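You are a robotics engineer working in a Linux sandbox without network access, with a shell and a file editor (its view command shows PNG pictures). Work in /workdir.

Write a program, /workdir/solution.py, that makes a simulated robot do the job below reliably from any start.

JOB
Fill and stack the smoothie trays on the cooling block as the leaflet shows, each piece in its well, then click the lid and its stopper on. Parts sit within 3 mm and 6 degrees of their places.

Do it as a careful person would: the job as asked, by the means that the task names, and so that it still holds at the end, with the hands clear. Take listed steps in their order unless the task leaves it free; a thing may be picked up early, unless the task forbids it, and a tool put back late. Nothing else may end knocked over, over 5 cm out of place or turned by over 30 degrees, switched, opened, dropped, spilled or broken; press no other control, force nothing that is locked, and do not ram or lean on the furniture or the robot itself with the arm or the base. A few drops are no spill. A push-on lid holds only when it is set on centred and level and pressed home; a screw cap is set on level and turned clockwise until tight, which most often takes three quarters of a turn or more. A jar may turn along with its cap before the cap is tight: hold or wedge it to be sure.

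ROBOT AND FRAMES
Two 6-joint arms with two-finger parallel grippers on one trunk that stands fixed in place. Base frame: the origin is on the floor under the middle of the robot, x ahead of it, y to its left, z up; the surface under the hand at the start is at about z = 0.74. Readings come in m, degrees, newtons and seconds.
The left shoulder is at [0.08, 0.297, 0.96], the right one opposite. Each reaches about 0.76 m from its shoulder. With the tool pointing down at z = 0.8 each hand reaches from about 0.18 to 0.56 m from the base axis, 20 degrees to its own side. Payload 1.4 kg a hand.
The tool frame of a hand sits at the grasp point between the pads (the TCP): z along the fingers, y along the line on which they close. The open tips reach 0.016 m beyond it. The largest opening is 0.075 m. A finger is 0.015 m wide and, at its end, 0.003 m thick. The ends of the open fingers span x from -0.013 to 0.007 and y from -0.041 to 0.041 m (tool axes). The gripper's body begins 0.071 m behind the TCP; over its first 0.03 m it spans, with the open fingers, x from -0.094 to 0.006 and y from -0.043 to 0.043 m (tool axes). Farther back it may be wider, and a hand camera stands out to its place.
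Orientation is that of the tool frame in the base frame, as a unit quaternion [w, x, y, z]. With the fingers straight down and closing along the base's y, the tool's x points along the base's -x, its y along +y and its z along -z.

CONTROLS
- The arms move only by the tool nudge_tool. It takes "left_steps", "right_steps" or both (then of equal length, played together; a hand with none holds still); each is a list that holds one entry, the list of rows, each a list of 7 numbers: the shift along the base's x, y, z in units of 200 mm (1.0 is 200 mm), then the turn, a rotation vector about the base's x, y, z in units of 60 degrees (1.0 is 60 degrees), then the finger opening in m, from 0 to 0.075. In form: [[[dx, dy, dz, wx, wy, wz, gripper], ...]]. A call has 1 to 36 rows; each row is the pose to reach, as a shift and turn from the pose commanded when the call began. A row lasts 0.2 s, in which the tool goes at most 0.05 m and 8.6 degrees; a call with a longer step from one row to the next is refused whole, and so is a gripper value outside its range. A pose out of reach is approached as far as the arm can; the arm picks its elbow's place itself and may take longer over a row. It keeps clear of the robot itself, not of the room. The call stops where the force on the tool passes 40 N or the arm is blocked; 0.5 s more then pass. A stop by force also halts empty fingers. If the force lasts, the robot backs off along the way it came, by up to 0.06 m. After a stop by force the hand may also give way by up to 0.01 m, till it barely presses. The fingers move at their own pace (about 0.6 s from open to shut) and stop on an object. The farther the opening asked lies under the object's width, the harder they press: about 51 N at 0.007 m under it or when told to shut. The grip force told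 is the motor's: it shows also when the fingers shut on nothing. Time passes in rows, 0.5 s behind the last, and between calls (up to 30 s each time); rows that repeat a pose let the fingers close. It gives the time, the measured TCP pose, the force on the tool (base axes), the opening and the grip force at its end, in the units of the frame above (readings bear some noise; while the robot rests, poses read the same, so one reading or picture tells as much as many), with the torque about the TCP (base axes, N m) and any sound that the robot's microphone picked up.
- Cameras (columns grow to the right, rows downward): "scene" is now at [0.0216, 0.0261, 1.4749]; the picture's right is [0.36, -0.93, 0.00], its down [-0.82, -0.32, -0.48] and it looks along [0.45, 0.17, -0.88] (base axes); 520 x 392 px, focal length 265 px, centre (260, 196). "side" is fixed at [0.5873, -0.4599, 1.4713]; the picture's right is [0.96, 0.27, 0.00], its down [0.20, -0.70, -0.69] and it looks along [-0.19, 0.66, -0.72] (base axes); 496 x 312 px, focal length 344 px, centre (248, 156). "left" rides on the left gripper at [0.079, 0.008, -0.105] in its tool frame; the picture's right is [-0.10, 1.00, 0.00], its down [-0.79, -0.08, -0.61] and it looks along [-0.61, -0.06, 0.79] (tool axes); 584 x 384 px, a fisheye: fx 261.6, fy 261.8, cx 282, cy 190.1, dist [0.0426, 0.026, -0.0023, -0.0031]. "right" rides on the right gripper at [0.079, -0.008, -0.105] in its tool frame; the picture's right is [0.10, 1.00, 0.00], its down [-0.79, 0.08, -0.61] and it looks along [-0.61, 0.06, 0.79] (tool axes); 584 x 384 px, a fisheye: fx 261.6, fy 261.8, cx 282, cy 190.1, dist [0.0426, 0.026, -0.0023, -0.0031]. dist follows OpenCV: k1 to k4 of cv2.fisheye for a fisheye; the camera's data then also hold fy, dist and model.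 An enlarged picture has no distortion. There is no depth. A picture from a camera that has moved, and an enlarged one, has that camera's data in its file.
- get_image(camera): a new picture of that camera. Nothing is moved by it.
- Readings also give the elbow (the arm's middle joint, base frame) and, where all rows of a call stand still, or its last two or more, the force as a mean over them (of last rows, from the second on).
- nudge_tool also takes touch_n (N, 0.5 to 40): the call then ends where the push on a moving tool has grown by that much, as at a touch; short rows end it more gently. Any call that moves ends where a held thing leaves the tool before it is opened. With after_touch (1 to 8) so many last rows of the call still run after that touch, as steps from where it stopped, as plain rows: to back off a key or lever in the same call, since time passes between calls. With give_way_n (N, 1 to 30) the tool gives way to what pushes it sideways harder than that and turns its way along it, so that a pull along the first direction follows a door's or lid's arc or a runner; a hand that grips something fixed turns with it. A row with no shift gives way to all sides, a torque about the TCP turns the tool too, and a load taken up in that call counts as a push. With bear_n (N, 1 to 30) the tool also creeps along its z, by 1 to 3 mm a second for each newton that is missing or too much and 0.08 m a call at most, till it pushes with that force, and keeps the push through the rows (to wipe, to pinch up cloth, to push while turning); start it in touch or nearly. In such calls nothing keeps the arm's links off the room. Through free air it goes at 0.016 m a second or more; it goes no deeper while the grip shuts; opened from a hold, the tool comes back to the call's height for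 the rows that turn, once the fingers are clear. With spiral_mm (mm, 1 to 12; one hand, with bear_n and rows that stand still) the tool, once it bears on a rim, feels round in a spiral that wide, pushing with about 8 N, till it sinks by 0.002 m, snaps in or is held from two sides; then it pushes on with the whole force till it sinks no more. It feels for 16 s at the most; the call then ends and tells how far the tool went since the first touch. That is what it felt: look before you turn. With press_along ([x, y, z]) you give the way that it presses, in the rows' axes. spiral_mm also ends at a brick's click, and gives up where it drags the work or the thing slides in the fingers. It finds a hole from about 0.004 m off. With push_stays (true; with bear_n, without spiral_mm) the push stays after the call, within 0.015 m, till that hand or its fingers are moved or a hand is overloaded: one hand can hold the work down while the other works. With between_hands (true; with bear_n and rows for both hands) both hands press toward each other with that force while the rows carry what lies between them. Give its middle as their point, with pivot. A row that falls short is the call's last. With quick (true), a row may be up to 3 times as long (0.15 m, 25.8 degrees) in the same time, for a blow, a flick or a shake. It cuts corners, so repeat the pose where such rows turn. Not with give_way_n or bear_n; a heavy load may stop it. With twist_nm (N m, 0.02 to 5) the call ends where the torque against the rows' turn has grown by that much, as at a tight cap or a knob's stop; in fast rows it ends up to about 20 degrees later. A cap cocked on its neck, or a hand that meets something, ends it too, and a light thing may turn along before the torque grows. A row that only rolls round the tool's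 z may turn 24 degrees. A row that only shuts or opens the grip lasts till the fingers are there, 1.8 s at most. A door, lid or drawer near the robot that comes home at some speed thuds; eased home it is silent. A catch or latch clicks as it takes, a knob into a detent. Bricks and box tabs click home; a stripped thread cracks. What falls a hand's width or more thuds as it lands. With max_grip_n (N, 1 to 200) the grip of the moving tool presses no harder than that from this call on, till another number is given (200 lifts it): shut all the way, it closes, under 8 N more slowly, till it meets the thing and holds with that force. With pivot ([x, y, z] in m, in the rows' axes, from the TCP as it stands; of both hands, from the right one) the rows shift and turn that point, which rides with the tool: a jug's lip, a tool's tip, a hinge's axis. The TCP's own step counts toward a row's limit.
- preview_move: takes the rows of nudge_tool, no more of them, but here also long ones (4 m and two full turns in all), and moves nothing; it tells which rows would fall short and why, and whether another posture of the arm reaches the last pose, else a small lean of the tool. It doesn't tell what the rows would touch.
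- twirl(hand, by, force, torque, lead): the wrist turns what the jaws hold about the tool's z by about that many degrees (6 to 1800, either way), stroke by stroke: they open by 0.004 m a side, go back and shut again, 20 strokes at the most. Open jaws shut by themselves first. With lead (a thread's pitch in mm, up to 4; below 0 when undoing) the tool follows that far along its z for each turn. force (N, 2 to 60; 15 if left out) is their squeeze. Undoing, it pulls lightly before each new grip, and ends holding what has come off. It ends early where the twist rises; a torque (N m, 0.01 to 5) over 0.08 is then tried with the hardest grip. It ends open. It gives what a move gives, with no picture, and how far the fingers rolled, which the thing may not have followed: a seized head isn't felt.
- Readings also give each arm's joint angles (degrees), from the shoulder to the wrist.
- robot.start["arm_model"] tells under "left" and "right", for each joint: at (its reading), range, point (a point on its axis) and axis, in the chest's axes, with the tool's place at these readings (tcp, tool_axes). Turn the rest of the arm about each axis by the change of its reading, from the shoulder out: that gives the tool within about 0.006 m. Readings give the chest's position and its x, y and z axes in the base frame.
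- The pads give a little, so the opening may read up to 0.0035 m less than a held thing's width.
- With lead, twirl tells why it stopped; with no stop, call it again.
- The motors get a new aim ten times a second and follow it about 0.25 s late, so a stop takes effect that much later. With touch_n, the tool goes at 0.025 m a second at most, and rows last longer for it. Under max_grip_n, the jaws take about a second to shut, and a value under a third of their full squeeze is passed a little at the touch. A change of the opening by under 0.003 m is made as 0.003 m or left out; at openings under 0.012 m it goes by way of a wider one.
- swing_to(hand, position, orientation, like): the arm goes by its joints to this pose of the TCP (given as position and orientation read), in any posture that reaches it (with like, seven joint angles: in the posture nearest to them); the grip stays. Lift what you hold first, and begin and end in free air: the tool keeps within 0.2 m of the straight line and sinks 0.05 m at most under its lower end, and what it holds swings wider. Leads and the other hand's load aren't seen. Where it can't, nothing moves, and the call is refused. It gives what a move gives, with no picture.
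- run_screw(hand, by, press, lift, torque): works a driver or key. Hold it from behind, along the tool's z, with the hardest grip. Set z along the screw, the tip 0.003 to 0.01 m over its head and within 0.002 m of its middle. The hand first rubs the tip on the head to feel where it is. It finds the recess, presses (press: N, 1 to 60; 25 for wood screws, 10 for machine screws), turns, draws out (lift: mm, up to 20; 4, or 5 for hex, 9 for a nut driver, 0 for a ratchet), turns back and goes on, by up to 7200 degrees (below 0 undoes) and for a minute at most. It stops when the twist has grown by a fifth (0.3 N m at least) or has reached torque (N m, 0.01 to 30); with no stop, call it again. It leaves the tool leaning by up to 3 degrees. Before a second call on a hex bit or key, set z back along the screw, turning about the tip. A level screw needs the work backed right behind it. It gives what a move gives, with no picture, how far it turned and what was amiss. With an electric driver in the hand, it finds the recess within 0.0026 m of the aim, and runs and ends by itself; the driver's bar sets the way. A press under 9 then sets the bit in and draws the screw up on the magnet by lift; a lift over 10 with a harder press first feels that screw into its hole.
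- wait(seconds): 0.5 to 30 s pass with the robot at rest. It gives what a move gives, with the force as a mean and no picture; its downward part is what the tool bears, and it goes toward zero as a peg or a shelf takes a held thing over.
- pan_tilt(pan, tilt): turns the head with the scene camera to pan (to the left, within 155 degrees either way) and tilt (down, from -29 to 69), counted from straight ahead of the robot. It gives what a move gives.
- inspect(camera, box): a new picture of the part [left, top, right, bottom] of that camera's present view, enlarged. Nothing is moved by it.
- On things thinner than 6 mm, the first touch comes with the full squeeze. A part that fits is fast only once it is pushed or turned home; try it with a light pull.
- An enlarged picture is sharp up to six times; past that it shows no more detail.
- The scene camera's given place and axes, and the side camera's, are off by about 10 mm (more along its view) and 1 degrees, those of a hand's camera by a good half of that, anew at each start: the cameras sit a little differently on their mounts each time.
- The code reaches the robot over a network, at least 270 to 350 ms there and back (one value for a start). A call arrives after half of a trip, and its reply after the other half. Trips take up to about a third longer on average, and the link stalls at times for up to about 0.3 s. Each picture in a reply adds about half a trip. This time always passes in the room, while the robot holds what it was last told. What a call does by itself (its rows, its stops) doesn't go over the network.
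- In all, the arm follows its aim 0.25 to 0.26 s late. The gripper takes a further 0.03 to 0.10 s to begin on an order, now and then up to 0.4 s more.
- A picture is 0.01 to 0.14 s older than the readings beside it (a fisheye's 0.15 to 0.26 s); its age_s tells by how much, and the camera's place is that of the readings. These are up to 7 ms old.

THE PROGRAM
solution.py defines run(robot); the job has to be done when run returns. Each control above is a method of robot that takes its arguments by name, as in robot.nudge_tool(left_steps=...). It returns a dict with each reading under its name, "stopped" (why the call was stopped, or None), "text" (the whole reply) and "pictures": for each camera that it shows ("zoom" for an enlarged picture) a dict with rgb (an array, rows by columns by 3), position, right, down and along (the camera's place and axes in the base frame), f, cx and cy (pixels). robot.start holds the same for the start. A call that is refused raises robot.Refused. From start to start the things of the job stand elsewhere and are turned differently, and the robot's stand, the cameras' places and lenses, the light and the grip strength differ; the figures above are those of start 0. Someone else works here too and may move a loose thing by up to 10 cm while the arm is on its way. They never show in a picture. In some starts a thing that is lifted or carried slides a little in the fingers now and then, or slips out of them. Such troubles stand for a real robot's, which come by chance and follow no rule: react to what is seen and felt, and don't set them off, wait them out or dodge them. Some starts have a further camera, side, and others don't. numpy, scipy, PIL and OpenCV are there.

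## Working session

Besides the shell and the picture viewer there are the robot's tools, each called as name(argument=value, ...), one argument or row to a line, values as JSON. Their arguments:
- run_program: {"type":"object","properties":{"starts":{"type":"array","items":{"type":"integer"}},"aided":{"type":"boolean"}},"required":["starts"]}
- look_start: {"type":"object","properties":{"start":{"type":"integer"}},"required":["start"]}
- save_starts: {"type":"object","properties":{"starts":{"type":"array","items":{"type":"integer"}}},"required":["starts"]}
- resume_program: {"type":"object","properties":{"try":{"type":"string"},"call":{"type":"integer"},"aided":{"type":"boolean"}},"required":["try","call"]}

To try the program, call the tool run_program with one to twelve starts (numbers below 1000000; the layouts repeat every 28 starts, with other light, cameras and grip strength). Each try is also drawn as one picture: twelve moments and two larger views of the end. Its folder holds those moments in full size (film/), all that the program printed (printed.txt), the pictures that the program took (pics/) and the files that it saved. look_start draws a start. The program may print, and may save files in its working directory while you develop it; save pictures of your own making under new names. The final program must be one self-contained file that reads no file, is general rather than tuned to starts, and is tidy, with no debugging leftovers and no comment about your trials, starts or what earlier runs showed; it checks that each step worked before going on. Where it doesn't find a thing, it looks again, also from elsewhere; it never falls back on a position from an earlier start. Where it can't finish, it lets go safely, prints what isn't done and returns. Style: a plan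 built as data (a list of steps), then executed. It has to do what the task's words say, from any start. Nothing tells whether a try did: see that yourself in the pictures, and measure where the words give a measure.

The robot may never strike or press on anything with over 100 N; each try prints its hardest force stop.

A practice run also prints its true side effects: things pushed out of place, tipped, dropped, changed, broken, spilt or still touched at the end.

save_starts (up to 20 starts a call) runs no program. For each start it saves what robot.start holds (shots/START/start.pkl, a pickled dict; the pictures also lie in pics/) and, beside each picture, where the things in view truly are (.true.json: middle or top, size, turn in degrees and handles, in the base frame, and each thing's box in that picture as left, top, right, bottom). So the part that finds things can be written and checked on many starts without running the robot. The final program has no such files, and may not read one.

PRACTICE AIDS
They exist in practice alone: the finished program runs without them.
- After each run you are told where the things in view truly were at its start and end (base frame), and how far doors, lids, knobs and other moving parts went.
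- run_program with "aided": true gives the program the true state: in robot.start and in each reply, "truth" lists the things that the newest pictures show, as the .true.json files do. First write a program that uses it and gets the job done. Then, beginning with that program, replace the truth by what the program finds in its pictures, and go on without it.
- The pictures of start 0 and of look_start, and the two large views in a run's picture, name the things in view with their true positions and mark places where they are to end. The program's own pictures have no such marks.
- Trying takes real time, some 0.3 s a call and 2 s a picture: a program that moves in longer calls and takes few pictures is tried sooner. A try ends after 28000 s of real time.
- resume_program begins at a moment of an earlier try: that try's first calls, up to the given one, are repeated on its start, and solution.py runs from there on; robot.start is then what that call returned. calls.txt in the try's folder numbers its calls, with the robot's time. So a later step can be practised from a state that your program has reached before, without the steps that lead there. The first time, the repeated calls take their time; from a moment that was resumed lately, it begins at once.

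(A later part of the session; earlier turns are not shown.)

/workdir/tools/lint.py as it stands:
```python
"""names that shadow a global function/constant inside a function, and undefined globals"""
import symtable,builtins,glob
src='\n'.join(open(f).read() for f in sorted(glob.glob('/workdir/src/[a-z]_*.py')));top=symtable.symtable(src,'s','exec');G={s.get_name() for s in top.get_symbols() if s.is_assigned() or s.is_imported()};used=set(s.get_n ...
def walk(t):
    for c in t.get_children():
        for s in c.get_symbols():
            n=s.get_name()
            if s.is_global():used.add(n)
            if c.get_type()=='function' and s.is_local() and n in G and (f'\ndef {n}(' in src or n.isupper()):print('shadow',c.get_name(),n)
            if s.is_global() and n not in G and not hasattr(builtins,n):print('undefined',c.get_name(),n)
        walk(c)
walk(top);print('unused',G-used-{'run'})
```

run_program(
  starts=[541,542,543,544,545,546,547,548,549,550,551,482],
  aided=true,
)

```text
start 541: the program ran to its end; ended at 2461 s after 1249 calls; force stops 0; side effects: none; picture: runs/058_start541/film.png
truly, at the start (base frame, m): cooling block middle [0.553, 0.241, 0.755], turned -97.0 degrees; yellow freezer tray middle [0.575, 0.62, 0.768], turned -90.0 degrees; banana round middle [0.432, -0.086, 0.76], turned 10.0 degrees; banana round middle [0.429, -0.028, 0.76], turned 13.0 degrees; banana round middle [0.384, 0.131, 0.75], turned -9.0 degrees; large date middle [0.484, -0.03, 0.758], turned -8.0 degrees; large date middle [0.485, 0.027, 0.758], turned 0.0 degrees; green freezer tray middle [0.54, 0.432, 0.768], turned 0.0 degrees; banana round middle [0.432, 0.082, 0.76], turned 11.0 degrees; dried apricot middle [0.409, 0.02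, 0.758], turned 174.0 degrees; banana round middle [0.336, -0.143, 0.76], turned -4.0 degrees; brazil nut middle [0.516, -0.141, 0.758], turned -146.0 degrees; brazil nut middle [0.486, -0.088, 0.758], turned 1.0 degrees; pink freezer tray middle [0.415, 0.62, 0.768], turned -90.0 degrees; dried apricot middle [0.345, 0.03, 0.758], turned -142.0 degrees; banana round middle [0.376, -0.084, 0.76], turned -11.0 degrees
truly, at the end (base frame, m): cooling block middle [0.553, 0.241, 0.755], turned -98.0 degrees; yellow freezer tray middle [0.552, 0.242, 0.783], turned -98.0 degrees; banana round middle [0.516, 0.194, 0.813], turned 36.0 degrees; banana round middle [0.585, 0.289, 0.782], turned 62.0 degrees; banana round middle [0.519, 0.194, 0.782], turned 62.0 degrees; large date middle [0.573, 0.188, 0.842], turned 84.0 degrees; large date middle [0.53, 0.296, 0.842], turned 83.0 degrees; green freezer tray middle [0.552, 0.242, 0.814], turned -98.0 degrees; banana round middle [0.553, 0.242, 0.782], turned 30.0 degrees; dried apricot middle [0.517, 0.193, 0.842], turned -114.0 degrees; banana round middle [0.551, 0.241, 0.844], turned 54.0 degrees; brazil nut middle [0.53, 0.296, 0.811], turned -97.0 degrees; brazil nut middle [0.573, 0.189, 0.811], turned 83.0 degrees; pink freezer tray middle [0.551, 0.242, 0.845], turned -98.0 degrees; dried apricot middle [0.585, 0.289, 0.842], turned -66.0 degrees; banana round middle [0.584, 0.29, 0.813], turned 45.0 degrees
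cpu 90 prints 3 All steps are done.

start 542: the program ran to its end; ended at 1954 s after 1056 calls; force stops 0; side effects: none; picture: runs/058_start542/film.png
truly, at the start (base frame, m): cooling block middle [0.432, 0.194, 0.755], turned -6.0 degrees; yellow freezer tray middle [0.469, 0.563, 0.768], turned -91.0 degrees; banana round middle [0.211, -0.183, 0.755], turned -103.0 degrees; banana round middle [0.329, -0.079, 0.76], turned 13.0 degrees; banana round middle [0.332, -0.022, 0.76], turned 11.0 degrees; large date middle [0.446, -0.19, 0.758], turned 173.0 degrees; large date middle [0.385, -0.023, 0.758], turned 0.0 degrees; green freezer tray middle [0.43, 0.376, 0.768], turned -1.0 degrees; banana round middle [0.332, 0.032, 0.76], turned 11.0 degrees; dried apricot middle [0.277, -0.081, 0.758], turned -10.0 degrees; banana round middle [0.306, -0.193, 0.76], turned -130.0 degrees; brazil nut middle [0.225, -0.125, 0.748], turned -88.0 degrees; brazil nut middle [0.387, -0.17, 0.758], turned 173.0 degrees; pink freezer tray middle [0.263, 0.449, 0.768], turned -92.0 degrees; dried apricot middle [0.274, -0.024, 0.758], turned -18.0 degrees; banana round middle [0.386, -0.072, 0.76], turned 48.0 degrees
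truly, at the end (base frame, m): cooling block middle [0.432, 0.194, 0.755], turned -6.0 degrees; yellow freezer tray middle [0.431, 0.194, 0.783], turned 174.0 degrees; banana round middle [0.429, 0.192, 0.844], turned -128.0 degrees; banana round middle [0.48, 0.162, 0.782], turned -35.0 degrees; banana round middle [0.382, 0.226, 0.782], turned 129.0 degrees; large date middle [0.481, 0.216, 0.842], turned 174.0 degrees; large date middle [0.379, 0.17, 0.78], turned -6.0 degrees; green freezer tray middle [0.43, 0.193, 0.814], turned -6.0 degrees; banana round middle [0.43, 0.193, 0.782], turned 62.0 degrees; dried apricot middle [0.479, 0.16, 0.842], turned 34.0 degrees; banana round middle [0.478, 0.161, 0.813], turned -143.0 degrees; brazil nut middle [0.377, 0.169, 0.811], turned 174.0 degrees; brazil nut middle [0.482, 0.217, 0.811], turned 174.0 degrees; pink freezer tray middle [0.43, 0.193, 0.845], turned 174.0 degrees; dried apricot middle [0.381, 0.224, 0.842], turned -5.0 degrees; banana round middle [0.381, 0.226, 0.813], turned 165.0 degrees
cpu 87 prints 3 All steps are done.

start 543: the program ran to its end; ended at 2266 s after 1233 calls; force stops 0; side effects: none; picture: runs/058_start543/film.png
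truly, at the start (base frame, m): cooling block middle [0.488, 0.183, 0.755], turned 99.0 degrees; yellow freezer tray middle [0.623, 0.566, 0.768], turned -90.0 degrees; banana round middle [0.482, -0.136, 0.76], turned 10.0 degrees; banana round middle [0.479, -0.078, 0.76], turned 13.0 degrees; banana round middle [0.595, -0.167, 0.76], turned 177.0 degrees; large date middle [0.534, -0.08, 0.758], turned -8.0 degrees; large date middle [0.535, -0.023, 0.758], turned 0.0 degrees; green freezer tray middle [0.484, 0.385, 0.768], turned 1.0 degrees; banana round middle [0.482, 0.032, 0.76], turned 11.0 degrees; dried apricot middle [0.48, -0.024, 0.758], turned -170.0 degrees; banana round middle [0.372, -0.154, 0.755], turned 91.0 degrees; brazil nut middle [0.698, -0.223, 0.758], turned 62.0 degrees; brazil nut middle [0.432, -0.188, 0.758], turned 100.0 degrees; pink freezer tray middle [0.463, 0.566, 0.768], turned -90.0 degrees; dried apricot middle [0.424, -0.024, 0.758], turned -18.0 degrees; banana round middle [0.426, -0.134, 0.76], turned -11.0 degrees
truly, at the end (base frame, m): cooling block middle [0.488, 0.183, 0.755], turned 99.0 degrees; yellow freezer tray middle [0.487, 0.184, 0.783], turned -81.0 degrees; banana round middle [0.505, 0.239, 0.813], turned 62.0 degrees; banana round middle [0.504, 0.24, 0.782], turned 63.0 degrees; banana round middle [0.484, 0.185, 0.844], turned -122.0 degrees; large date middle [0.519, 0.141, 0.842], turned 100.0 degrees; large date middle [0.523, 0.138, 0.78], turned -80.0 degrees; green freezer tray middle [0.486, 0.184, 0.814], turned -81.0 degrees; banana round middle [0.487, 0.183, 0.782], turned 42.0 degrees; dried apricot middle [0.468, 0.129, 0.842], turned -149.0 degrees; banana round middle [0.466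, 0.13, 0.813], turned 0.0 degrees; brazil nut middle [0.45, 0.23, 0.811], turned 97.0 degrees; brazil nut middle [0.521, 0.14, 0.811], turned 99.0 degrees; pink freezer tray middle [0.486, 0.185, 0.845], turned -81.0 degrees; dried apricot middle [0.505, 0.24, 0.842], turned 8.0 degrees; banana round middle [0.467, 0.128, 0.782], turned 40.0 degrees
cpu 96 prints 2 All steps are done.

start 544: the program ran to its end; ended at 1686 s after 908 calls; force stops 0; side effects: none; picture: runs/058_start544/film.png
truly, at the start (base frame, m): cooling block middle [0.331, 0.264, 0.755], turned 177.0 degrees; yellow freezer tray middle [0.464, 0.644, 0.768], turned -92.0 degrees; banana round middle [0.332, -0.037, 0.76], turned 10.0 degrees; banana round middle [0.272, -0.092, 0.76], turned 165.0 degrees; banana round middle [0.332, 0.078, 0.76], turned 11.0 degrees; large date middle [0.384, 0.02, 0.758], turned -8.0 degrees; large date middle [0.39, 0.086, 0.758], turned 129.0 degrees; green freezer tray middle [0.403, 0.443, 0.768], turned -9.0 degrees; banana round middle [0.332, 0.132, 0.76], turned 11.0 degrees; dried apricot middle [0.277, 0.019, 0.758], turned -10.0 degrees; banana round middle [0.221, -0.005, 0.755], turned 133.0 degrees; brazil nut middle [0.569, -0.129, 0.749], turned 56.0 degrees; brazil nut middle [0.386, -0.038, 0.758], turned 1.0 degrees; pink freezer tray middle [0.304, 0.648, 0.768], turned -92.0 degrees; dried apricot middle [0.274, 0.076, 0.758], turned -18.0 degrees; banana round middle [0.276, -0.034, 0.76], turned -11.0 degrees
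truly, at the end (base frame, m): cooling block middle [0.331, 0.264, 0.755], turned 177.0 degrees; yellow freezer tray middle [0.332, 0.264, 0.783], turned 177.0 degrees; banana round middle [0.382, 0.235, 0.782], turned 2.0 degrees; banana round middle [0.282, 0.294, 0.813], turned 173.0 degrees; banana round middle [0.281, 0.294, 0.782], turned 11.0 degrees; large date middle [0.279, 0.237, 0.78], turned -3.0 degrees; large date middle [0.383, 0.291, 0.78], turned 177.0 degrees; green freezer tray middle [0.332, 0.265, 0.814], turned -3.0 degrees; banana round middle [0.333, 0.264, 0.782], turned 9.0 degrees; dried apricot middle [0.383, 0.234, 0.842], turned -53.0 degrees; banana round middle [0.332, 0.266, 0.844], turned 30.0 degrees; brazil nut middle [0.383, 0.292, 0.811], turned -5.0 degrees; brazil nut middle [0.28, 0.239, 0.811], turned -4.0 degrees; pink freezer tray middle [0.331, 0.266, 0.845], turned 176.0 degrees; dried apricot middle [0.282, 0.296, 0.842], turned 7.0 degrees; banana round middle [0.381, 0.234, 0.813], turned 0.0 degrees
cpu 65 prints 1 All steps are done.

start 545: the program ran to its end; ended at 2119 s after 1132 calls; force stops 0; side effects: none; picture: runs/058_start545/film.png
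truly, at the start (base frame, m): cooling block middle [0.515, 0.194, 0.755], turned -88.0 degrees; yellow freezer tray middle [0.575, 0.57, 0.768], turned -90.0 degrees; banana round middle [0.432, -0.137, 0.76], turned 10.0 degrees; banana round middle [0.429, -0.079, 0.76], turned 13.0 degrees; banana round middle [0.432, -0.022, 0.76], turned 11.0 degrees; large date middle [0.484, -0.08, 0.758], turned -8.0 degrees; large date middle [0.485, -0.023, 0.758], turned 0.0 degrees; green freezer tray middle [0.54, 0.382, 0.768], turned 0.0 degrees; banana round middle [0.482, 0.043, 0.76], turned 69.0 degrees; dried apricot middle [0.377, -0.081, 0.758], turned -10.0 degrees; banana round middle [0.371, -0.21, 0.76], turned 165.0 degrees; brazil nut middle [0.529, -0.182, 0.758], turned -139.0 degrees; brazil nut middle [0.486, -0.138, 0.758], turned 1.0 degrees; pink freezer tray middle [0.415, 0.57, 0.768], turned -90.0 degrees; dried apricot middle [0.558, 0.032, 0.758], turned -2.0 degrees; banana round middle [0.337, -0.151, 0.76], turned 29.0 degrees
truly, at the end (base frame, m): cooling block middle [0.514, 0.194, 0.755], turned -88.0 degrees; yellow freezer tray middle [0.514, 0.193, 0.783], turned -88.0 degrees; banana round middle [0.538, 0.244, 0.813], turned 18.0 degrees; banana round middle [0.537, 0.247, 0.782], turned 44.0 degrees; banana round middle [0.49, 0.14, 0.782], turned 50.0 degrees; large date middle [0.482, 0.24, 0.842], turned -87.0 degrees; large date middle [0.483, 0.241, 0.78], turned -88.0 degrees; green freezer tray middle [0.513, 0.192, 0.814], turned -88.0 degrees; banana round middle [0.514, 0.193, 0.782], turned 86.0 degrees; dried apricot middle [0.486, 0.139, 0.842], turned 18.0 degrees; banana round middle [0.512, 0.192, 0.844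], turned -154.0 degrees; brazil nut middle [0.483, 0.242, 0.811], turned -88.0 degrees; brazil nut middle [0.544, 0.143, 0.811], turned -87.0 degrees; pink freezer tray middle [0.512, 0.192, 0.845], turned -88.0 degrees; dried apricot middle [0.536, 0.244, 0.842], turned 2.0 degrees; banana round middle [0.486, 0.14, 0.813], turned 66.0 degrees
cpu 87 prints 2 All steps are done.

start 546: the program ran to its end; ended at 2012 s after 1052 calls; force stops 0; side effects: none; picture: runs/058_start546/film.png
truly, at the start (base frame, m): cooling block middle [0.534, 0.189, 0.755], turned 160.0 degrees; yellow freezer tray middle [0.575, 0.57, 0.768], turned -90.0 degrees; banana round middle [0.432, -0.137, 0.76], turned 10.0 degrees; banana round middle [0.429, -0.079, 0.76], turned 13.0 degrees; banana round middle [0.432, -0.022, 0.76], turned 11.0 degrees; large date middle [0.524, -0.154, 0.758], turned 4.0 degrees; large date middle [0.485, -0.023, 0.758], turned 0.0 degrees; green freezer tray middle [0.536, 0.399, 0.768], turned -2.0 degrees; banana round middle [0.432, 0.032, 0.76], turned 11.0 degrees; dried apricot middle [0.377, -0.081, 0.758], turned -10.0 degrees; banana round middle [0.323, -0.152, 0.755], turned 174.0 degrees; brazil nut middle [0.519, -0.208, 0.758], turned -69.0 degrees; brazil nut middle [0.437, -0.203, 0.758], turned 155.0 degrees; pink freezer tray middle [0.415, 0.57, 0.768], turned -90.0 degrees; dried apricot middle [0.374, -0.024, 0.758], turned -18.0 degrees; banana round middle [0.376, -0.134, 0.76], turned -11.0 degrees
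truly, at the end (base frame, m): cooling block middle [0.534, 0.189, 0.755], turned 160.0 degrees; yellow freezer tray middle [0.533, 0.188, 0.783], turned 160.0 degrees; banana round middle [0.53, 0.19, 0.844], turned 51.0 degrees; banana round middle [0.571, 0.146, 0.782], turned 41.0 degrees; banana round middle [0.494, 0.231, 0.782], turned 15.0 degrees; large date middle [0.475, 0.18, 0.842], turned -23.0 degrees; large date middle [0.475, 0.179, 0.78], turned -21.0 degrees; green freezer tray middle [0.533, 0.189, 0.814], turned -21.0 degrees; banana round middle [0.533, 0.189, 0.782], turned 39.0 degrees; dried apricot middle [0.492, 0.231, 0.842], turned -32.0 degrees; banana round middle [0.571, 0.145, 0.813], turned -107.0 degrees; brazil nut middle [0.476, 0.18, 0.811], turned -23.0 degrees; brazil nut middle [0.59, 0.197, 0.811], turned -20.0 degrees; pink freezer tray middle [0.532, 0.188, 0.845], turned 159.0 degrees; dried apricot middle [0.532, 0.188, 0.811], turned 7.0 degrees; banana round middle [0.494, 0.234, 0.813], turned 111.0 degrees
cpu 77 prints 3 All steps are done.

start 547: the program ran to its end; ended at 2191 s after 1131 calls; force stops 0; side effects: none; picture: runs/058_start547/film.png
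truly, at the start (base frame, m): cooling block middle [0.456, 0.102, 0.755], turned -178.0 degrees; yellow freezer tray middle [0.525, 0.47, 0.768], turned -90.0 degrees; banana round middle [0.328, -0.277, 0.76], turned 12.0 degrees; banana round middle [0.348, -0.224, 0.76], turned -8.0 degrees; banana round middle [0.382, -0.122, 0.76], turned 11.0 degrees; large date middle [0.434, -0.18, 0.758], turned -8.0 degrees; large date middle [0.435, -0.123, 0.758], turned 0.0 degrees; green freezer tray middle [0.49, 0.282, 0.768], turned 0.0 degrees; banana round middle [0.382, -0.068, 0.76], turned 11.0 degrees; dried apricot middle [0.271, -0.202, 0.751], turned -16.0 degrees; banana round middle [0.272, -0.267, 0.755], turned -126.0 degrees; brazil nut middle [0.435, -0.29, 0.758], turned -1.0 degrees; brazil nut middle [0.58, -0.313, 0.758], turned 166.0 degrees; pink freezer tray middle [0.356, 0.532, 0.768], turned -72.0 degrees; dried apricot middle [0.324, -0.149, 0.758], turned 96.0 degrees; banana round middle [0.441, -0.238, 0.76], turned 116.0 degrees
truly, at the end (base frame, m): cooling block middle [0.456, 0.102, 0.755], turned -178.0 degrees; yellow freezer tray middle [0.456, 0.102, 0.783], turned -178.0 degrees; banana round middle [0.508, 0.079, 0.813], turned 71.0 degrees; banana round middle [0.51, 0.077, 0.782], turned 49.0 degrees; banana round middle [0.403, 0.128, 0.782], turned 10.0 degrees; large date middle [0.408, 0.073, 0.842], turned 2.0 degrees; large date middle [0.406, 0.071, 0.78], turned 3.0 degrees; green freezer tray middle [0.456, 0.103, 0.814], turned 2.0 degrees; banana round middle [0.456, 0.103, 0.782], turned 26.0 degrees; dried apricot middle [0.511, 0.077, 0.842], turned -105.0 degrees; banana round middle [0.457, 0.104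, 0.844], turned 178.0 degrees; brazil nut middle [0.505, 0.134, 0.811], turned -177.0 degrees; brazil nut middle [0.407, 0.072, 0.811], turned -177.0 degrees; pink freezer tray middle [0.456, 0.104, 0.845], turned -178.0 degrees; dried apricot middle [0.404, 0.128, 0.842], turned 66.0 degrees; banana round middle [0.403, 0.128, 0.813], turned -155.0 degrees
cpu 88 prints 4 All steps are done.

start 548: the program ran to its end; ended at 1498 s after 823 calls; force stops 0; side effects: none; picture: runs/058_start548/film.png
truly, at the start (base frame, m): cooling block middle [0.347, 0.09, 0.755], turned 18.0 degrees; yellow freezer tray middle [0.523, 0.47, 0.768], turned -14.0 degrees; banana round middle [0.332, -0.237, 0.76], turned 10.0 degrees; banana round middle [0.329, -0.179, 0.76], turned 13.0 degrees; banana round middle [0.332, -0.122, 0.76], turned 11.0 degrees; large date middle [0.384, -0.18, 0.758], turned -8.0 degrees; large date middle [0.385, -0.123, 0.758], turned 0.0 degrees; green freezer tray middle [0.44, 0.282, 0.768], turned 0.0 degrees; banana round middle [0.332, -0.068, 0.76], turned 11.0 degrees; dried apricot middle [0.277, -0.181, 0.758], turned -10.0 degrees; banana round middle [0.276, -0.29, 0.76], turned -16.0 degrees; brazil nut middle [0.385, -0.29, 0.758], turned -1.0 degrees; brazil nut middle [0.386, -0.238, 0.758], turned 1.0 degrees; pink freezer tray middle [0.315, 0.47, 0.768], turned -90.0 degrees; dried apricot middle [0.274, -0.124, 0.758], turned -18.0 degrees; banana round middle [0.276, -0.234, 0.76], turned -11.0 degrees
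truly, at the end (base frame, m): cooling block middle [0.347, 0.09, 0.755], turned 18.0 degrees; yellow freezer tray middle [0.346, 0.09, 0.783], turned 17.0 degrees; banana round middle [0.288, 0.099, 0.813], turned -23.0 degrees; banana round middle [0.287, 0.099, 0.782], turned -51.0 degrees; banana round middle [0.404, 0.081, 0.782], turned 0.0 degrees; large date middle [0.382, 0.132, 0.842], turned 18.0 degrees; large date middle [0.384, 0.132, 0.78], turned 18.0 degrees; green freezer tray middle [0.346, 0.09, 0.814], turned 17.0 degrees; banana round middle [0.346, 0.089, 0.782], turned -66.0 degrees; dried apricot middle [0.402, 0.08, 0.842], turned 3.0 degrees; banana round middle [0.344, 0.09, 0.844], turned 27.0 degrees; brazil nut middle [0.306, 0.046, 0.811], turned 18.0 degrees; brazil nut middle [0.384, 0.134, 0.811], turned 17.0 degrees; pink freezer tray middle [0.345, 0.09, 0.845], turned -163.0 degrees; dried apricot middle [0.288, 0.1, 0.842], turned 45.0 degrees; banana round middle [0.404, 0.081, 0.813], turned 124.0 degrees
cpu 68 prints 2 All steps are done.

start 549: the program ran to its end; ended at 1766 s after 941 calls; force stops 0; side effects: none; picture: runs/058_start549/film.png
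truly, at the start (base frame, m): cooling block middle [0.431, 0.138, 0.755], turned -78.0 degrees; yellow freezer tray middle [0.484, 0.522, 0.768], turned -2.0 degrees; banana round middle [0.332, -0.187, 0.76], turned 10.0 degrees; banana round middle [0.437, -0.254, 0.76], turned 15.0 degrees; banana round middle [0.332, -0.072, 0.76], turned 11.0 degrees; large date middle [0.384, -0.13, 0.758], turned -8.0 degrees; large date middle [0.385, -0.073, 0.758], turned 0.0 degrees; green freezer tray middle [0.421, 0.34, 0.768], turned -3.0 degrees; banana round middle [0.332, -0.018, 0.76], turned 11.0 degrees; dried apricot middle [0.277, -0.131, 0.758], turned -10.0 degrees; banana round middle [0.276, -0.24, 0.76], turned -16.0 degrees; brazil nut middle [0.392, -0.251, 0.758], turned -95.0 degrees; brazil nut middle [0.386, -0.188, 0.758], turned 1.0 degrees; pink freezer tray middle [0.306, 0.534, 0.768], turned -93.0 degrees; dried apricot middle [0.274, -0.074, 0.758], turned -18.0 degrees; banana round middle [0.276, -0.184, 0.76], turned -11.0 degrees
truly, at the end (base frame, m): cooling block middle [0.431, 0.138, 0.755], turned -78.0 degrees; yellow freezer tray middle [0.43, 0.139, 0.783], turned -78.0 degrees; banana round middle [0.445, 0.196, 0.813], turned 88.0 degrees; banana round middle [0.415, 0.082, 0.813], turned 53.0 degrees; banana round middle [0.445, 0.195, 0.782], turned 121.0 degrees; large date middle [0.467, 0.096, 0.842], turned -78.0 degrees; large date middle [0.391, 0.181, 0.78], turned -78.0 degrees; green freezer tray middle [0.429, 0.139, 0.814], turned -78.0 degrees; banana round middle [0.43, 0.138, 0.782], turned 27.0 degrees; dried apricot middle [0.443, 0.196, 0.842], turned 81.0 degrees; banana round middle [0.428, 0.138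, 0.844], turned 23.0 degrees; brazil nut middle [0.39, 0.182, 0.811], turned 102.0 degrees; brazil nut middle [0.469, 0.096, 0.811], turned -77.0 degrees; pink freezer tray middle [0.428, 0.139, 0.845], turned 102.0 degrees; dried apricot middle [0.429, 0.139, 0.811], turned 27.0 degrees; banana round middle [0.415, 0.082, 0.782], turned 71.0 degrees
cpu 71 prints 2 All steps are done.

start 550: the program ran to its end; ended at 2193 s after 1174 calls; force stops 0; side effects: none; picture: runs/058_start550/film.png
truly, at the start (base frame, m): cooling block middle [0.396, 0.142, 0.755], turned -162.0 degrees; yellow freezer tray middle [0.621, 0.515, 0.766], turned 77.0 degrees; banana round middle [0.447, -0.215, 0.76], turned 49.0 degrees; banana round middle [0.379, -0.129, 0.76], turned 13.0 degrees; banana round middle [0.382, -0.072, 0.76], turned 11.0 degrees; large date middle [0.44, -0.14, 0.758], turned 67.0 degrees; large date middle [0.435, -0.073, 0.758], turned 0.0 degrees; green freezer tray middle [0.49, 0.332, 0.768], turned 0.0 degrees; banana round middle [0.382, -0.018, 0.76], turned 11.0 degrees; dried apricot middle [0.327, -0.131, 0.758], turned -10.0 degrees; banana round middle [0.326, -0.24, 0.76], turned -16.0 degrees; brazil nut middle [0.606, -0.271, 0.758], turned 15.0 degrees; brazil nut middle [0.508, -0.24, 0.758], turned -102.0 degrees; pink freezer tray middle [0.365, 0.52, 0.768], turned -90.0 degrees; dried apricot middle [0.275, -0.06, 0.753], turned 73.0 degrees; banana round middle [0.275, -0.177, 0.755], turned -6.0 degrees
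truly, at the end (base frame, m): cooling block middle [0.396, 0.143, 0.755], turned -162.0 degrees; yellow freezer tray middle [0.395, 0.143, 0.783], turned 18.0 degrees; banana round middle [0.39, 0.145, 0.844], turned 77.0 degrees; banana round middle [0.453, 0.134, 0.782], turned 21.0 degrees; banana round middle [0.337, 0.153, 0.782], turned -67.0 degrees; large date middle [0.351, 0.101, 0.842], turned 18.0 degrees; large date middle [0.355, 0.1, 0.78], turned 19.0 degrees; green freezer tray middle [0.394, 0.144, 0.814], turned 17.0 degrees; banana round middle [0.394, 0.144, 0.782], turned -59.0 degrees; dried apricot middle [0.334, 0.155, 0.842], turned 83.0 degrees; banana round middle [0.451, 0.137, 0.813], turned -17.0 degrees; brazil nut middle [0.355, 0.101, 0.811], turned 18.0 degrees; brazil nut middle [0.433, 0.187, 0.811], turned 17.0 degrees; pink freezer tray middle [0.393, 0.144, 0.845], turned -163.0 degrees; dried apricot middle [0.448, 0.135, 0.842], turned -157.0 degrees; banana round middle [0.337, 0.155, 0.813], turned 42.0 degrees
cpu 88 prints 5 All steps are done.

start 551: the program ran to its end; ended at 1922 s after 1031 calls; force stops 0; side effects: none; picture: runs/058_start551/film.png
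truly, at the start (base frame, m): cooling block middle [0.43, 0.225, 0.755], turned 178.0 degrees; yellow freezer tray middle [0.652, 0.622, 0.768], turned -35.0 degrees; banana round middle [0.432, -0.087, 0.76], turned 10.0 degrees; banana round middle [0.379, -0.059, 0.76], turned -160.0 degrees; banana round middle [0.432, 0.028, 0.76], turned 11.0 degrees; large date middle [0.484, -0.03, 0.758], turned -8.0 degrees; large date middle [0.485, 0.027, 0.758], turned 0.0 degrees; green freezer tray middle [0.47, 0.41, 0.768], turned 25.0 degrees; banana round middle [0.432, 0.106, 0.76], turned 1.0 degrees; dried apricot middle [0.56, -0.116, 0.758], turned -136.0 degrees; banana round middle [0.376, -0.14, 0.76], turned -16.0 degrees; brazil nut middle [0.485, -0.14, 0.758], turned -1.0 degrees; brazil nut middle [0.5, -0.105, 0.758], turned -1.0 degrees; pink freezer tray middle [0.46, 0.647, 0.768], turned -89.0 degrees; dried apricot middle [0.374, 0.026, 0.758], turned -18.0 degrees; banana round middle [0.321, -0.041, 0.755], turned -124.0 degrees
truly, at the end (base frame, m): cooling block middle [0.43, 0.225, 0.755], turned 178.0 degrees; yellow freezer tray middle [0.429, 0.225, 0.783], turned -2.0 degrees; banana round middle [0.478, 0.198, 0.813], turned 10.0 degrees; banana round middle [0.379, 0.255, 0.782], turned 132.0 degrees; banana round middle [0.481, 0.197, 0.782], turned -103.0 degrees; large date middle [0.479, 0.253, 0.842], turned -2.0 degrees; large date middle [0.481, 0.253, 0.78], turned -1.0 degrees; green freezer tray middle [0.429, 0.225, 0.814], turned -2.0 degrees; banana round middle [0.43, 0.226, 0.782], turned -6.0 degrees; dried apricot middle [0.478, 0.196, 0.842], turned -32.0 degrees; banana round middle [0.427, 0.225, 0.844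], turned 20.0 degrees; brazil nut middle [0.378, 0.197, 0.811], turned -2.0 degrees; brazil nut middle [0.479, 0.252, 0.811], turned -2.0 degrees; pink freezer tray middle [0.428, 0.225, 0.845], turned 178.0 degrees; dried apricot middle [0.375, 0.253, 0.842], turned -61.0 degrees; banana round middle [0.378, 0.254, 0.813], turned 132.0 degrees
cpu 85 prints 3 All steps are done.

start 482: the program ran to its end; ended at 1793 s after 968 calls; force stops 0; side effects: none; picture: runs/058_start482/film.png
truly, at the start (base frame, m): cooling block middle [0.339, 0.123, 0.755], turned -170.0 degrees; yellow freezer tray middle [0.453, 0.503, 0.768], turned -90.0 degrees; banana round middle [0.332, -0.187, 0.76], turned 10.0 degrees; banana round middle [0.421, -0.257, 0.76], turned -120.0 degrees; banana round middle [0.332, -0.072, 0.76], turned 11.0 degrees; large date middle [0.278, -0.05, 0.758], turned 160.0 degrees; large date middle [0.38, -0.103, 0.758], turned -79.0 degrees; green freezer tray middle [0.417, 0.315, 0.768], turned 0.0 degrees; banana round middle [0.332, -0.018, 0.76], turned 11.0 degrees; dried apricot middle [0.277, -0.131, 0.758], turned -10.0 degrees; banana round middle [0.276, -0.24, 0.76], turned -16.0 degrees; brazil nut middle [0.332, -0.26, 0.758], turned 116.0 degrees; brazil nut middle [0.386, -0.188, 0.758], turned 1.0 degrees; pink freezer tray middle [0.293, 0.504, 0.768], turned -90.0 degrees; dried apricot middle [0.222, -0.105, 0.751], turned 56.0 degrees; banana round middle [0.276, -0.184, 0.76], turned -11.0 degrees
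truly, at the end (base frame, m): cooling block middle [0.339, 0.123, 0.755], turned -171.0 degrees; yellow freezer tray middle [0.338, 0.122, 0.783], turned -171.0 degrees; banana round middle [0.282, 0.139, 0.813], turned 46.0 degrees; banana round middle [0.338, 0.12, 0.844], turned -53.0 degrees; banana round middle [0.283, 0.141, 0.782], turned 99.0 degrees; large date middle [0.293, 0.086, 0.78], turned -171.0 degrees; large date middle [0.382, 0.158, 0.842], turned 9.0 degrees; green freezer tray middle [0.338, 0.121, 0.814], turned 9.0 degrees; banana round middle [0.338, 0.123, 0.782], turned -53.0 degrees; dried apricot middle [0.338, 0.122, 0.811], turned 70.0 degrees; banana round middle [0.395, 0.102, 0.813], turned -25.0 degrees; brazil nut middle [0.293, 0.084, 0.811], turned -171.0 degrees; brazil nut middle [0.381, 0.158, 0.811], turned 9.0 degrees; pink freezer tray middle [0.337, 0.121, 0.845], turned -171.0 degrees; dried apricot middle [0.28, 0.14, 0.842], turned -15.0 degrees; banana round middle [0.392, 0.105, 0.782], turned 14.0 degrees
cpu 82 prints 5 All steps are done.
```

```bash
cd /workdir; tools/r tools/grade.py 058 2>&1 | cut -c1-200
```

```text
058_start482 calls 969 t 1790 snaps 2 thuds [] | true 12 off 1.0/2.2 yaw 0 tilt 0 | -1-1+0 +0-1-0 -1+0+0 | seen 2.0mm 1.4deg
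    82 yellow on block: fingers did not close on yellow x3..120
    833 apricot pink (round 2): apricot is not hand as it should be 
058_start541 calls 1250 t 2458 snaps 2 thuds [] | true 12 off 1.0/2.0 yaw 2 tilt 0 | -1+1+0 +0+0-0 -1+0+0 | seen 2.0mm 1.9deg
    228 date yellow (long 2): date can't be put down as it is held 
    573 nut green (long 1): nut can't be put down as it is held 
058_start542 calls 1057 t 1952 snaps 2 thuds [] | true 12 off 0.8/1.9 yaw 0 tilt 0 | -1+0+0 -1-1-0 +0+0+0 | seen 2.0mm 4.8deg
    262 banana yellow (round 2): fingers did not get round banana 
    275 banana yellow (round 2): banana is no longer where it was 
058_start543 calls 1234 t 2263 snaps 2 thuds [] | true 12 off 1.4/3.6 yaw 2 tilt 0 | -1+1+0 -1+0-0 +0+1+0 | seen 1.9mm 3.0deg
    658 banana green (round 1): banana is not hand as it should be 
058_start544 calls 909 t 1683 snaps 2 thuds [] | true 12 off 0.9/2.5 yaw 2 tilt 0 | +1+0+0 +0+1-0 -1+1+0 | seen 2.0mm 6.1deg
058_start545 calls 1133 t 2116 snaps 2 thuds [] | true 12 off 1.1/2.4 yaw 1 tilt 0 | +0-1+0 -1-1-0 -1+0+0 | seen 2.0mm 2.0deg
    141 date yellow (long 2): date is no longer where it was 
058_start546 calls 1053 t 2009 snaps 2 thuds [] | true 12 off 1.2/2.8 yaw 2 tilt 0 | -1-1+0 +0+1-0 -1-1+0 | seen 2.1mm 2.5deg
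    182 banana yellow (middle): banana is no longer where it was 
    543 apricot green (middle): fingers did not close on apricot 
058_start547 calls 1132 t 2189 snaps 2 thuds [] | true 12 off 1.0/2.8 yaw 1 tilt 0 | +0+0+0 +0+1-0 +0+1+0 | seen 1.8mm 0.8deg
    967 lid on pink: lid did not click x3..1017
058_start548 calls 824 t 1496 snaps 2 thuds [] | true 12 off 1.7/2.4 yaw 1 tilt 0 | -1+0+0 +0+0-0 -1+0+0 | seen 2.1mm 1.5deg
    763 lid on pink: lid did not click 
058_start549 calls 942 t 1764 snaps 2 thuds [] | true 12 off 0.8/1.7 yaw 1 tilt 0 | -1+1+0 -1+0-0 -1+0+0 | seen 1.8mm 3.2deg
    175 banana yellow (middle): banana is no longer where it was 
058_start550 calls 1175 t 2191 snaps 2 thuds [] | true 12 off 1.4/3.7 yaw 1 tilt 0 | -1+0+0 -1+1-0 -1+0+0 | seen 1.6mm 0.8deg
    945 apricot pink (round 2): pink does not look as it did x2..955
    966 apricot pink (round 2): apricot is not hand as it should be 
    1058 lid on pink: (left hand): held thing left tool 
058_start551 calls 1032 t 1919 snaps 2 thuds [] | true 12 off 1.2/2.7 yaw 1 tilt 0 | -1+0+0 +0+0-0 -1+0+0 | seen 1.5mm 1.2deg
    240 banana yellow (round 1): banana is no longer where it was 
    518 apricot green (middle): apricot can't be put down as it is held 
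```

```bash
cd /workdir; ls; tools/r tools/lint.py; wc -l src/*.py; diff -rq src src_058
```

```text
pics
runs
shots
solution.py
solution_048.py
solution_051.py
src
src_046
src_051
src_053
src_055
src_056
src_058
start0
states.pkl
tools
v
undefined top self
unused {'SIDE'}
   110 src/a_base.py
   145 src/b_parts.py
   311 src/c_vision.py
   120 src/d_chain.py
   243 src/e_arm.py
   398 src/f_room.py
   258 src/g_plan.py
   497 src/h_skills.py
    50 src/y_steps.py
  2132 total
```

```bash
cd /workdir; cat src/a_base.py src/b_parts.py
```

```text
"""Fill and stack the smoothie trays on the cooling block, then click the lid and its stopper on.

The head camera finds the parts by fitting their shapes to picture edges. Each arm is calibrated
against those parts with its hand camera, and every grasp and placement is aimed and checked by sight.
Poses are 4x4 matrices; lengths are in metres and angles in radians unless a name says otherwise.
"""
from collections import Counter, namedtuple
from contextlib import suppress
from dataclasses import dataclass, field
from itertools import product

import cv2
import numpy as np
from numpy.linalg import inv, norm
from scipy import ndimage
from scipy.optimize import least_squares
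from scipy.spatial.transform import Rotation

DEG = np.pi / 180
X, Y, Z = np.eye(3)


class Setback(Exception):
    """A step did not work out; it may be tried again after a fresh look."""


# ---------------------------------------------------------------- geometry

def rotation(vectors):
    vectors = np.array(vectors, float)
    return Rotation.from_rotvec(vectors.reshape(-1, 3)).as_matrix().reshape(*vectors.shape, 3)


def rotvec(matrix):
    return Rotation.from_matrix(matrix[..., :3, :3]).as_rotvec()


def frame(position=(0, 0, 0), axes=np.eye(3)):
    pose = np.zeros((*np.broadcast_shapes(np.shape(position)[:-1], np.shape(axes)[:-2]), 4, 4))
    pose[..., :3, :3], pose[..., :3, 3], pose[..., 3, 3] = axes, position, 1
    return pose


def turn(axis, angle):
    return frame(axes=rotation(np.multiply.outer(angle, axis)))


def moved(pose, shift=(0, 0, 0), spin=(0, 0, 0)):
    """The pose shifted, and turned about its own origin, in the outer frame's axes."""
    return frame(pose[..., :3, 3] + shift, rotation(spin) @ pose[..., :3, :3])


def difference(target, pose):
    """The shift and spin that take pose to target."""
    return target[..., :3, 3] - pose[..., :3, 3], rotvec(target @ inv(pose))


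def transform(pose, points):
    shift = pose[:3, 3] if pose.ndim == 2 else pose[..., None, :3, 3]
    return np.asarray(points) @ np.swapaxes(pose[..., :3, :3], -1, -2) + shift


def tilt_of(pose):
    return np.arccos(np.clip(np.abs(pose[..., 2, 2]), 0, 1))


def yaw_of(pose):
    return np.arctan2(pose[1, 0], pose[0, 0])


def level(position, yaw=0.0):
    return frame(position, rotation(Z * yaw))


def unit(vectors):
    return vectors / np.maximum(norm(vectors, axis=-1, keepdims=True), 1e-12)


def circle(radius, z, centre=(0, 0), count=24):
    """Points and outward normals of a level circle."""
    angles = np.arange(count) * 2 * np.pi / count
    normals = np.c_[np.cos(angles), np.sin(angles), np.zeros(count)]
    return normals * radius + [*centre, z], normals


def rectangle(half, corner, z, centre=(0, 0), spacing=0.005):
    """Points and outward normals of the straight sides of a level rectangle with rounded corners."""
    points, normals = [], []
    for normal in (X, Y, -X, -Y):
        along = np.cross(Z, normal)
        length = np.abs(along[:2]) @ half - corner
        for step in np.linspace(-length, length, int(2 * length / spacing) + 1):
            points.append(normal * (np.abs(normal[:2]) @ half) + along * step + [*centre, z])
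            normals.append(normal)
    return np.array(points), np.array(normals)


def lathe(profile, count=24):
    return np.vstack([circle(radius, z, count=count)[0] for radius, z in profile])


def box(low, high):
    return np.array(list(product(*zip(low, high))), float)


def tiles(low, high, size=0.04):
    """A box cut into smaller ones, side by side."""
    xs, ys = (np.linspace(low[k], high[k], int((high[k] - low[k]) / size) + 2) for k in (0, 1))
    return [box((xs[i], ys[j], low[2]), (xs[i + 1], ys[j + 1], high[2]))
            for i, j in product(range(len(xs) - 1), range(len(ys) - 1))]

# ---------------------------------------------------------------- the parts

TABLE_Z = 0.74
BOARD_Z = TABLE_Z + 0.010
RIM_HALF = np.array([0.090, 0.0625])
WALL = 0.003
BLOCK_HEIGHT = 0.030
TRAY_HEIGHT = 0.036
TRAY_PITCH = 0.031
WELL_RIDGE_Z, WELL_FLOOR_Z = -0.0253, -0.0286
WELLS = {"middle": (0, 0), "round 1": (-0.052, 0.027), "round 2": (0.052, -0.027),
         "long 1": (0.050, 0.029), "long 2": (-0.050, -0.029)}
LID_HEIGHT = 0.007
KNOB_RADIUS, KNOB_HEIGHT, HOLE_RADIUS = 0.019, 0.014, 0.0062

# Each material lies along a streak in (log R/G, log G/B), counted from the table's colour: end, end, width.
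COLOURS = {
    "grey": ((-0.01, 0.01), (0.08, -0.06), 0.05),
    "wood": ((0.16, 0.22), (0.29, 0.48), 0.035),
    "banana": ((0.08, 0.17), (0.14, 0.42), 0.04),
    "nut": ((0.27, 0.22), (0.42, 0.41), 0.04),
    "apricot": ((0.56, 0.48), (0.68, 1.08), 0.08),
    "date": ((0.22, 0.0), (0.46, 0.12), 0.055),
    "pink": ((0.30, -0.13), (0.75, -0.24), 0.08),
    "yellow": ((0.22, 0.72), (0.33, 1.85), 0.08),
    "green": ((-0.20, 0.20), (-0.67, 0.66), 0.09),
    "blue": ((-0.20, -0.33), (-0.80, -0.62), 0.12),
}


@dataclass(eq=False)
class Shape:
    """A part's look: convex solids seen by their outline, and level edges that are bright on their inner side."""
    colour: str
    radius: float
    solids: list = field(default_factory=list)
    edges: list = field(default_factory=list)
    roughness: float = 0.00018

    @property
    def middle(self):
        corners = np.vstack(self.solids)
        return (corners.min(0) + corners.max(0)) / 2


def inward(edge):
    return edge[0], -edge[1]


def rim_edges():
    return [rectangle(RIM_HALF, 0.008, 0), inward(rectangle(RIM_HALF - WALL, 0.006, 0))]


def well_edges():
    edges = []
    for name, centre in WELLS.items():
        if name.startswith("long"):
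            edges += [rectangle((0.0240, 0.0140), 0.006, WELL_RIDGE_Z, centre, 0.007),
                      inward(rectangle((0.0218, 0.0118), 0.004, WELL_RIDGE_Z, centre, 0.007))]
        else:
            edges += [circle(0.0194, WELL_RIDGE_Z, centre, 16), inward(circle(0.0172, WELL_RIDGE_Z, centre, 16))]
    return edges


def mirrored(profile):
    return profile + [(radius, -z) for radius, z in profile if z]


OBLONG = np.array([(x, size * side * y, size * z) for side in (1, -1)
                   for size, x in mirrored([(1, 0), (0.96, 0.006), (0.82, 0.0146), (0.39, 0.020)])
                   for y, z in mirrored([(0.010, 0.0005), (0.0072, 0.0055), (0.003, 0.008)])])
SHAPES = {
    "block": Shape("blue", 0.11, edges=rim_edges()),
    "yellow tray": Shape("yellow", 0.11, edges=rim_edges() + well_edges()),
    "green tray": Shape("green", 0.11, edges=rim_edges() + well_edges()),
    "pink tray": Shape("pink", 0.11, edges=rim_edges() + well_edges()),
    "lid": Shape("grey", 0.11, edges=[rectangle(RIM_HALF, 0.008, 0, spacing=0.003), circle(KNOB_RADIUS, KNOB_HEIGHT - 0.001),
                                      inward(circle(HOLE_RADIUS, KNOB_HEIGHT - 0.0008))]),
    "banana": Shape("banana", 0.018, [lathe(mirrored([(0.0149, 0.0077), (0.0132, 0.010)]))],
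                    [circle(0.0148, 0.0077, count=40), circle(0.0132, 0.010, count=60)], 0.0004),
    "apricot": Shape("apricot", 0.017, [lathe(mirrored([(0.015, 0.001), (0.0143, 0.0038), (0.0108, 0.008)]))], [], 0.0003),
    "date": Shape("date", 0.021, [OBLONG * [1, 0.955, 1]], [], 0.0003),
    "nut": Shape("nut", 0.021, [OBLONG * 1.005], [], 0.0003),
    "stopper": Shape("blue", 0.016, [lathe([(0.011, 0), (0.011, 0.00325), (0.00725, 0.0053)]),
                                     lathe([(0.00725, 0.003), (0.0069, 0.0153), (0.0061, 0.016)]),
                                     lathe([(0.0046, -0.0053), (0.0059, -0.0041), (0.0059, 0.001)])]),
}
KNOB_RINGS = [circle(radius, z, count=60) for radius, z in ((KNOB_RADIUS, -KNOB_HEIGHT), (KNOB_RADIUS, -0.0014), (0.0176, 0), (0.0073, 0))]
KNOB = Shape("grey", KNOB_RADIUS, edges=KNOB_RINGS + [inward(ring) for ring in KNOB_RINGS], roughness=0.00012)
TRAYS = ("yellow tray", "green tray", "pink tray")
PIECES = ("banana", "apricot", "date", "nut")
SMALL = (*PIECES, "stopper")
LONG = ("date", "nut")
ROUND = ("banana", "apricot", "stopper")
TOPPLED = 48 * DEG
TOPPLED_REST = {"banana": [79], "apricot": [75], "date": [64], "nut": [64], "stopper": [40, 109]}


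def tray_body(height, floor_z):
    (long, short), body = RIM_HALF, tiles((*-RIM_HALF, -height), (*RIM_HALF, floor_z))
    walls = tiles((-long, short - WALL, floor_z), (long, short, 0)) + tiles((long - WALL, -short, floor_z), (long, short, 0))
    return body + walls + [wall * [-1, -1, 1] for wall in walls]


# The room that each part takes up, as convex solids.
BODIES = {
    **{kind: SHAPES[kind].solids for kind in PIECES},
    "stopper": SHAPES["stopper"].solids + [lathe([(0.005, -0.0063), (0.006, 0)])],
    **{kind: tray_body(TRAY_HEIGHT, WELL_FLOOR_Z) for kind in TRAYS},
    "block": tray_body(BLOCK_HEIGHT, -0.0055),
    "lid": tiles((*-RIM_HALF, -LID_HEIGHT), (*RIM_HALF, 0)) + [lathe([(KNOB_RADIUS, 0), (KNOB_RADIUS, KNOB_HEIGHT)])],
    "holder": [lathe([(0.011, -0.004), (0.011, 0.004)])],
}

# Cross-sections of a finger in the tool frame: z, least x, greatest x, inner and outer face beyond the pad.
FINGER = np.array([(0.016, -0.0054, 0.0060, 0.0, 0.00275), (-0.0118, -0.0298, 0.0065, 0.00016, 0.0074),
                   (-0.044, -0.058, 0.0070, 0.00036, 0.0204), (-0.058, -0.092, 0.0070, 0.0004, 0.027)])
TIPS = np.array([0, 0, 0.016])
WIDEST = 0.075
PALM = box((-0.094, -0.047, -0.087), (0.007, 0.047, -0.054))
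HAND_CAMERA = lathe([(0.0, -0.092), (0.021, -0.098), (0.026, -0.115)], 8) + 0.079 * X


def finger_solids(gap, sections=FINGER):
    rings = [[(x, gap / 2 + y, z) for x in (low, high) for y in faces] for z, low, high, *faces in sections]
    return [np.vstack(pair) * [1, side, 1] for pair in zip(rings, rings[1:]) for side in (1, -1)]


# ---------------------------------------------------------------- the surroundings

BOARD_HALF = np.array([0.164, 0.144])
TRAY_BOARD_HALF, TRAY_BOARD_OFFSET = np.array([0.166, 0.187]), (-0.006, 0.568, 0)
BOARD_TO_TABLE_EDGE = 0.040
TABLE_FRONT = np.array(list(product(np.arange(0.3, 0.55, 0.01), np.arange(-0.45, 0.8, 0.01), [TABLE_Z])))
USUAL_TOP = {"block": TABLE_Z + BLOCK_HEIGHT, "lid": BOARD_Z + LID_HEIGHT, **dict.fromkeys(TRAYS, BOARD_Z + TRAY_HEIGHT)}
FLOOR_Z = {"block": -0.0055, **dict.fromkeys(TRAYS, WELL_FLOOR_Z), "lid": 0.0}
RISE = {"block": 0.0, **dict.fromkeys(TRAYS, TRAY_PITCH), "lid": 0.004}
FOOT = {**dict.fromkeys(TRAYS, 0.005), "lid": 0.003, "stopper": 0.0053}
HEAD_POSES = [(18, 58), (-25, 55), (50, 55)]

# The plate that carries the arms, and the leaflet that leans back behind the board (from the board's middle).
PLATE_EDGE, PLATE_TOP = 0.16, 0.87
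PLATE = box((-0.2, -0.42, TABLE_Z), (PLATE_EDGE, 0.42, PLATE_TOP))
LEAFLET = [box((0.185 + 0.54 * z, 0.05, z), (0.2 + 0.54 * z, 0.49, z + 0.02)) for z in np.arange(0, 0.3, 0.02)]
```

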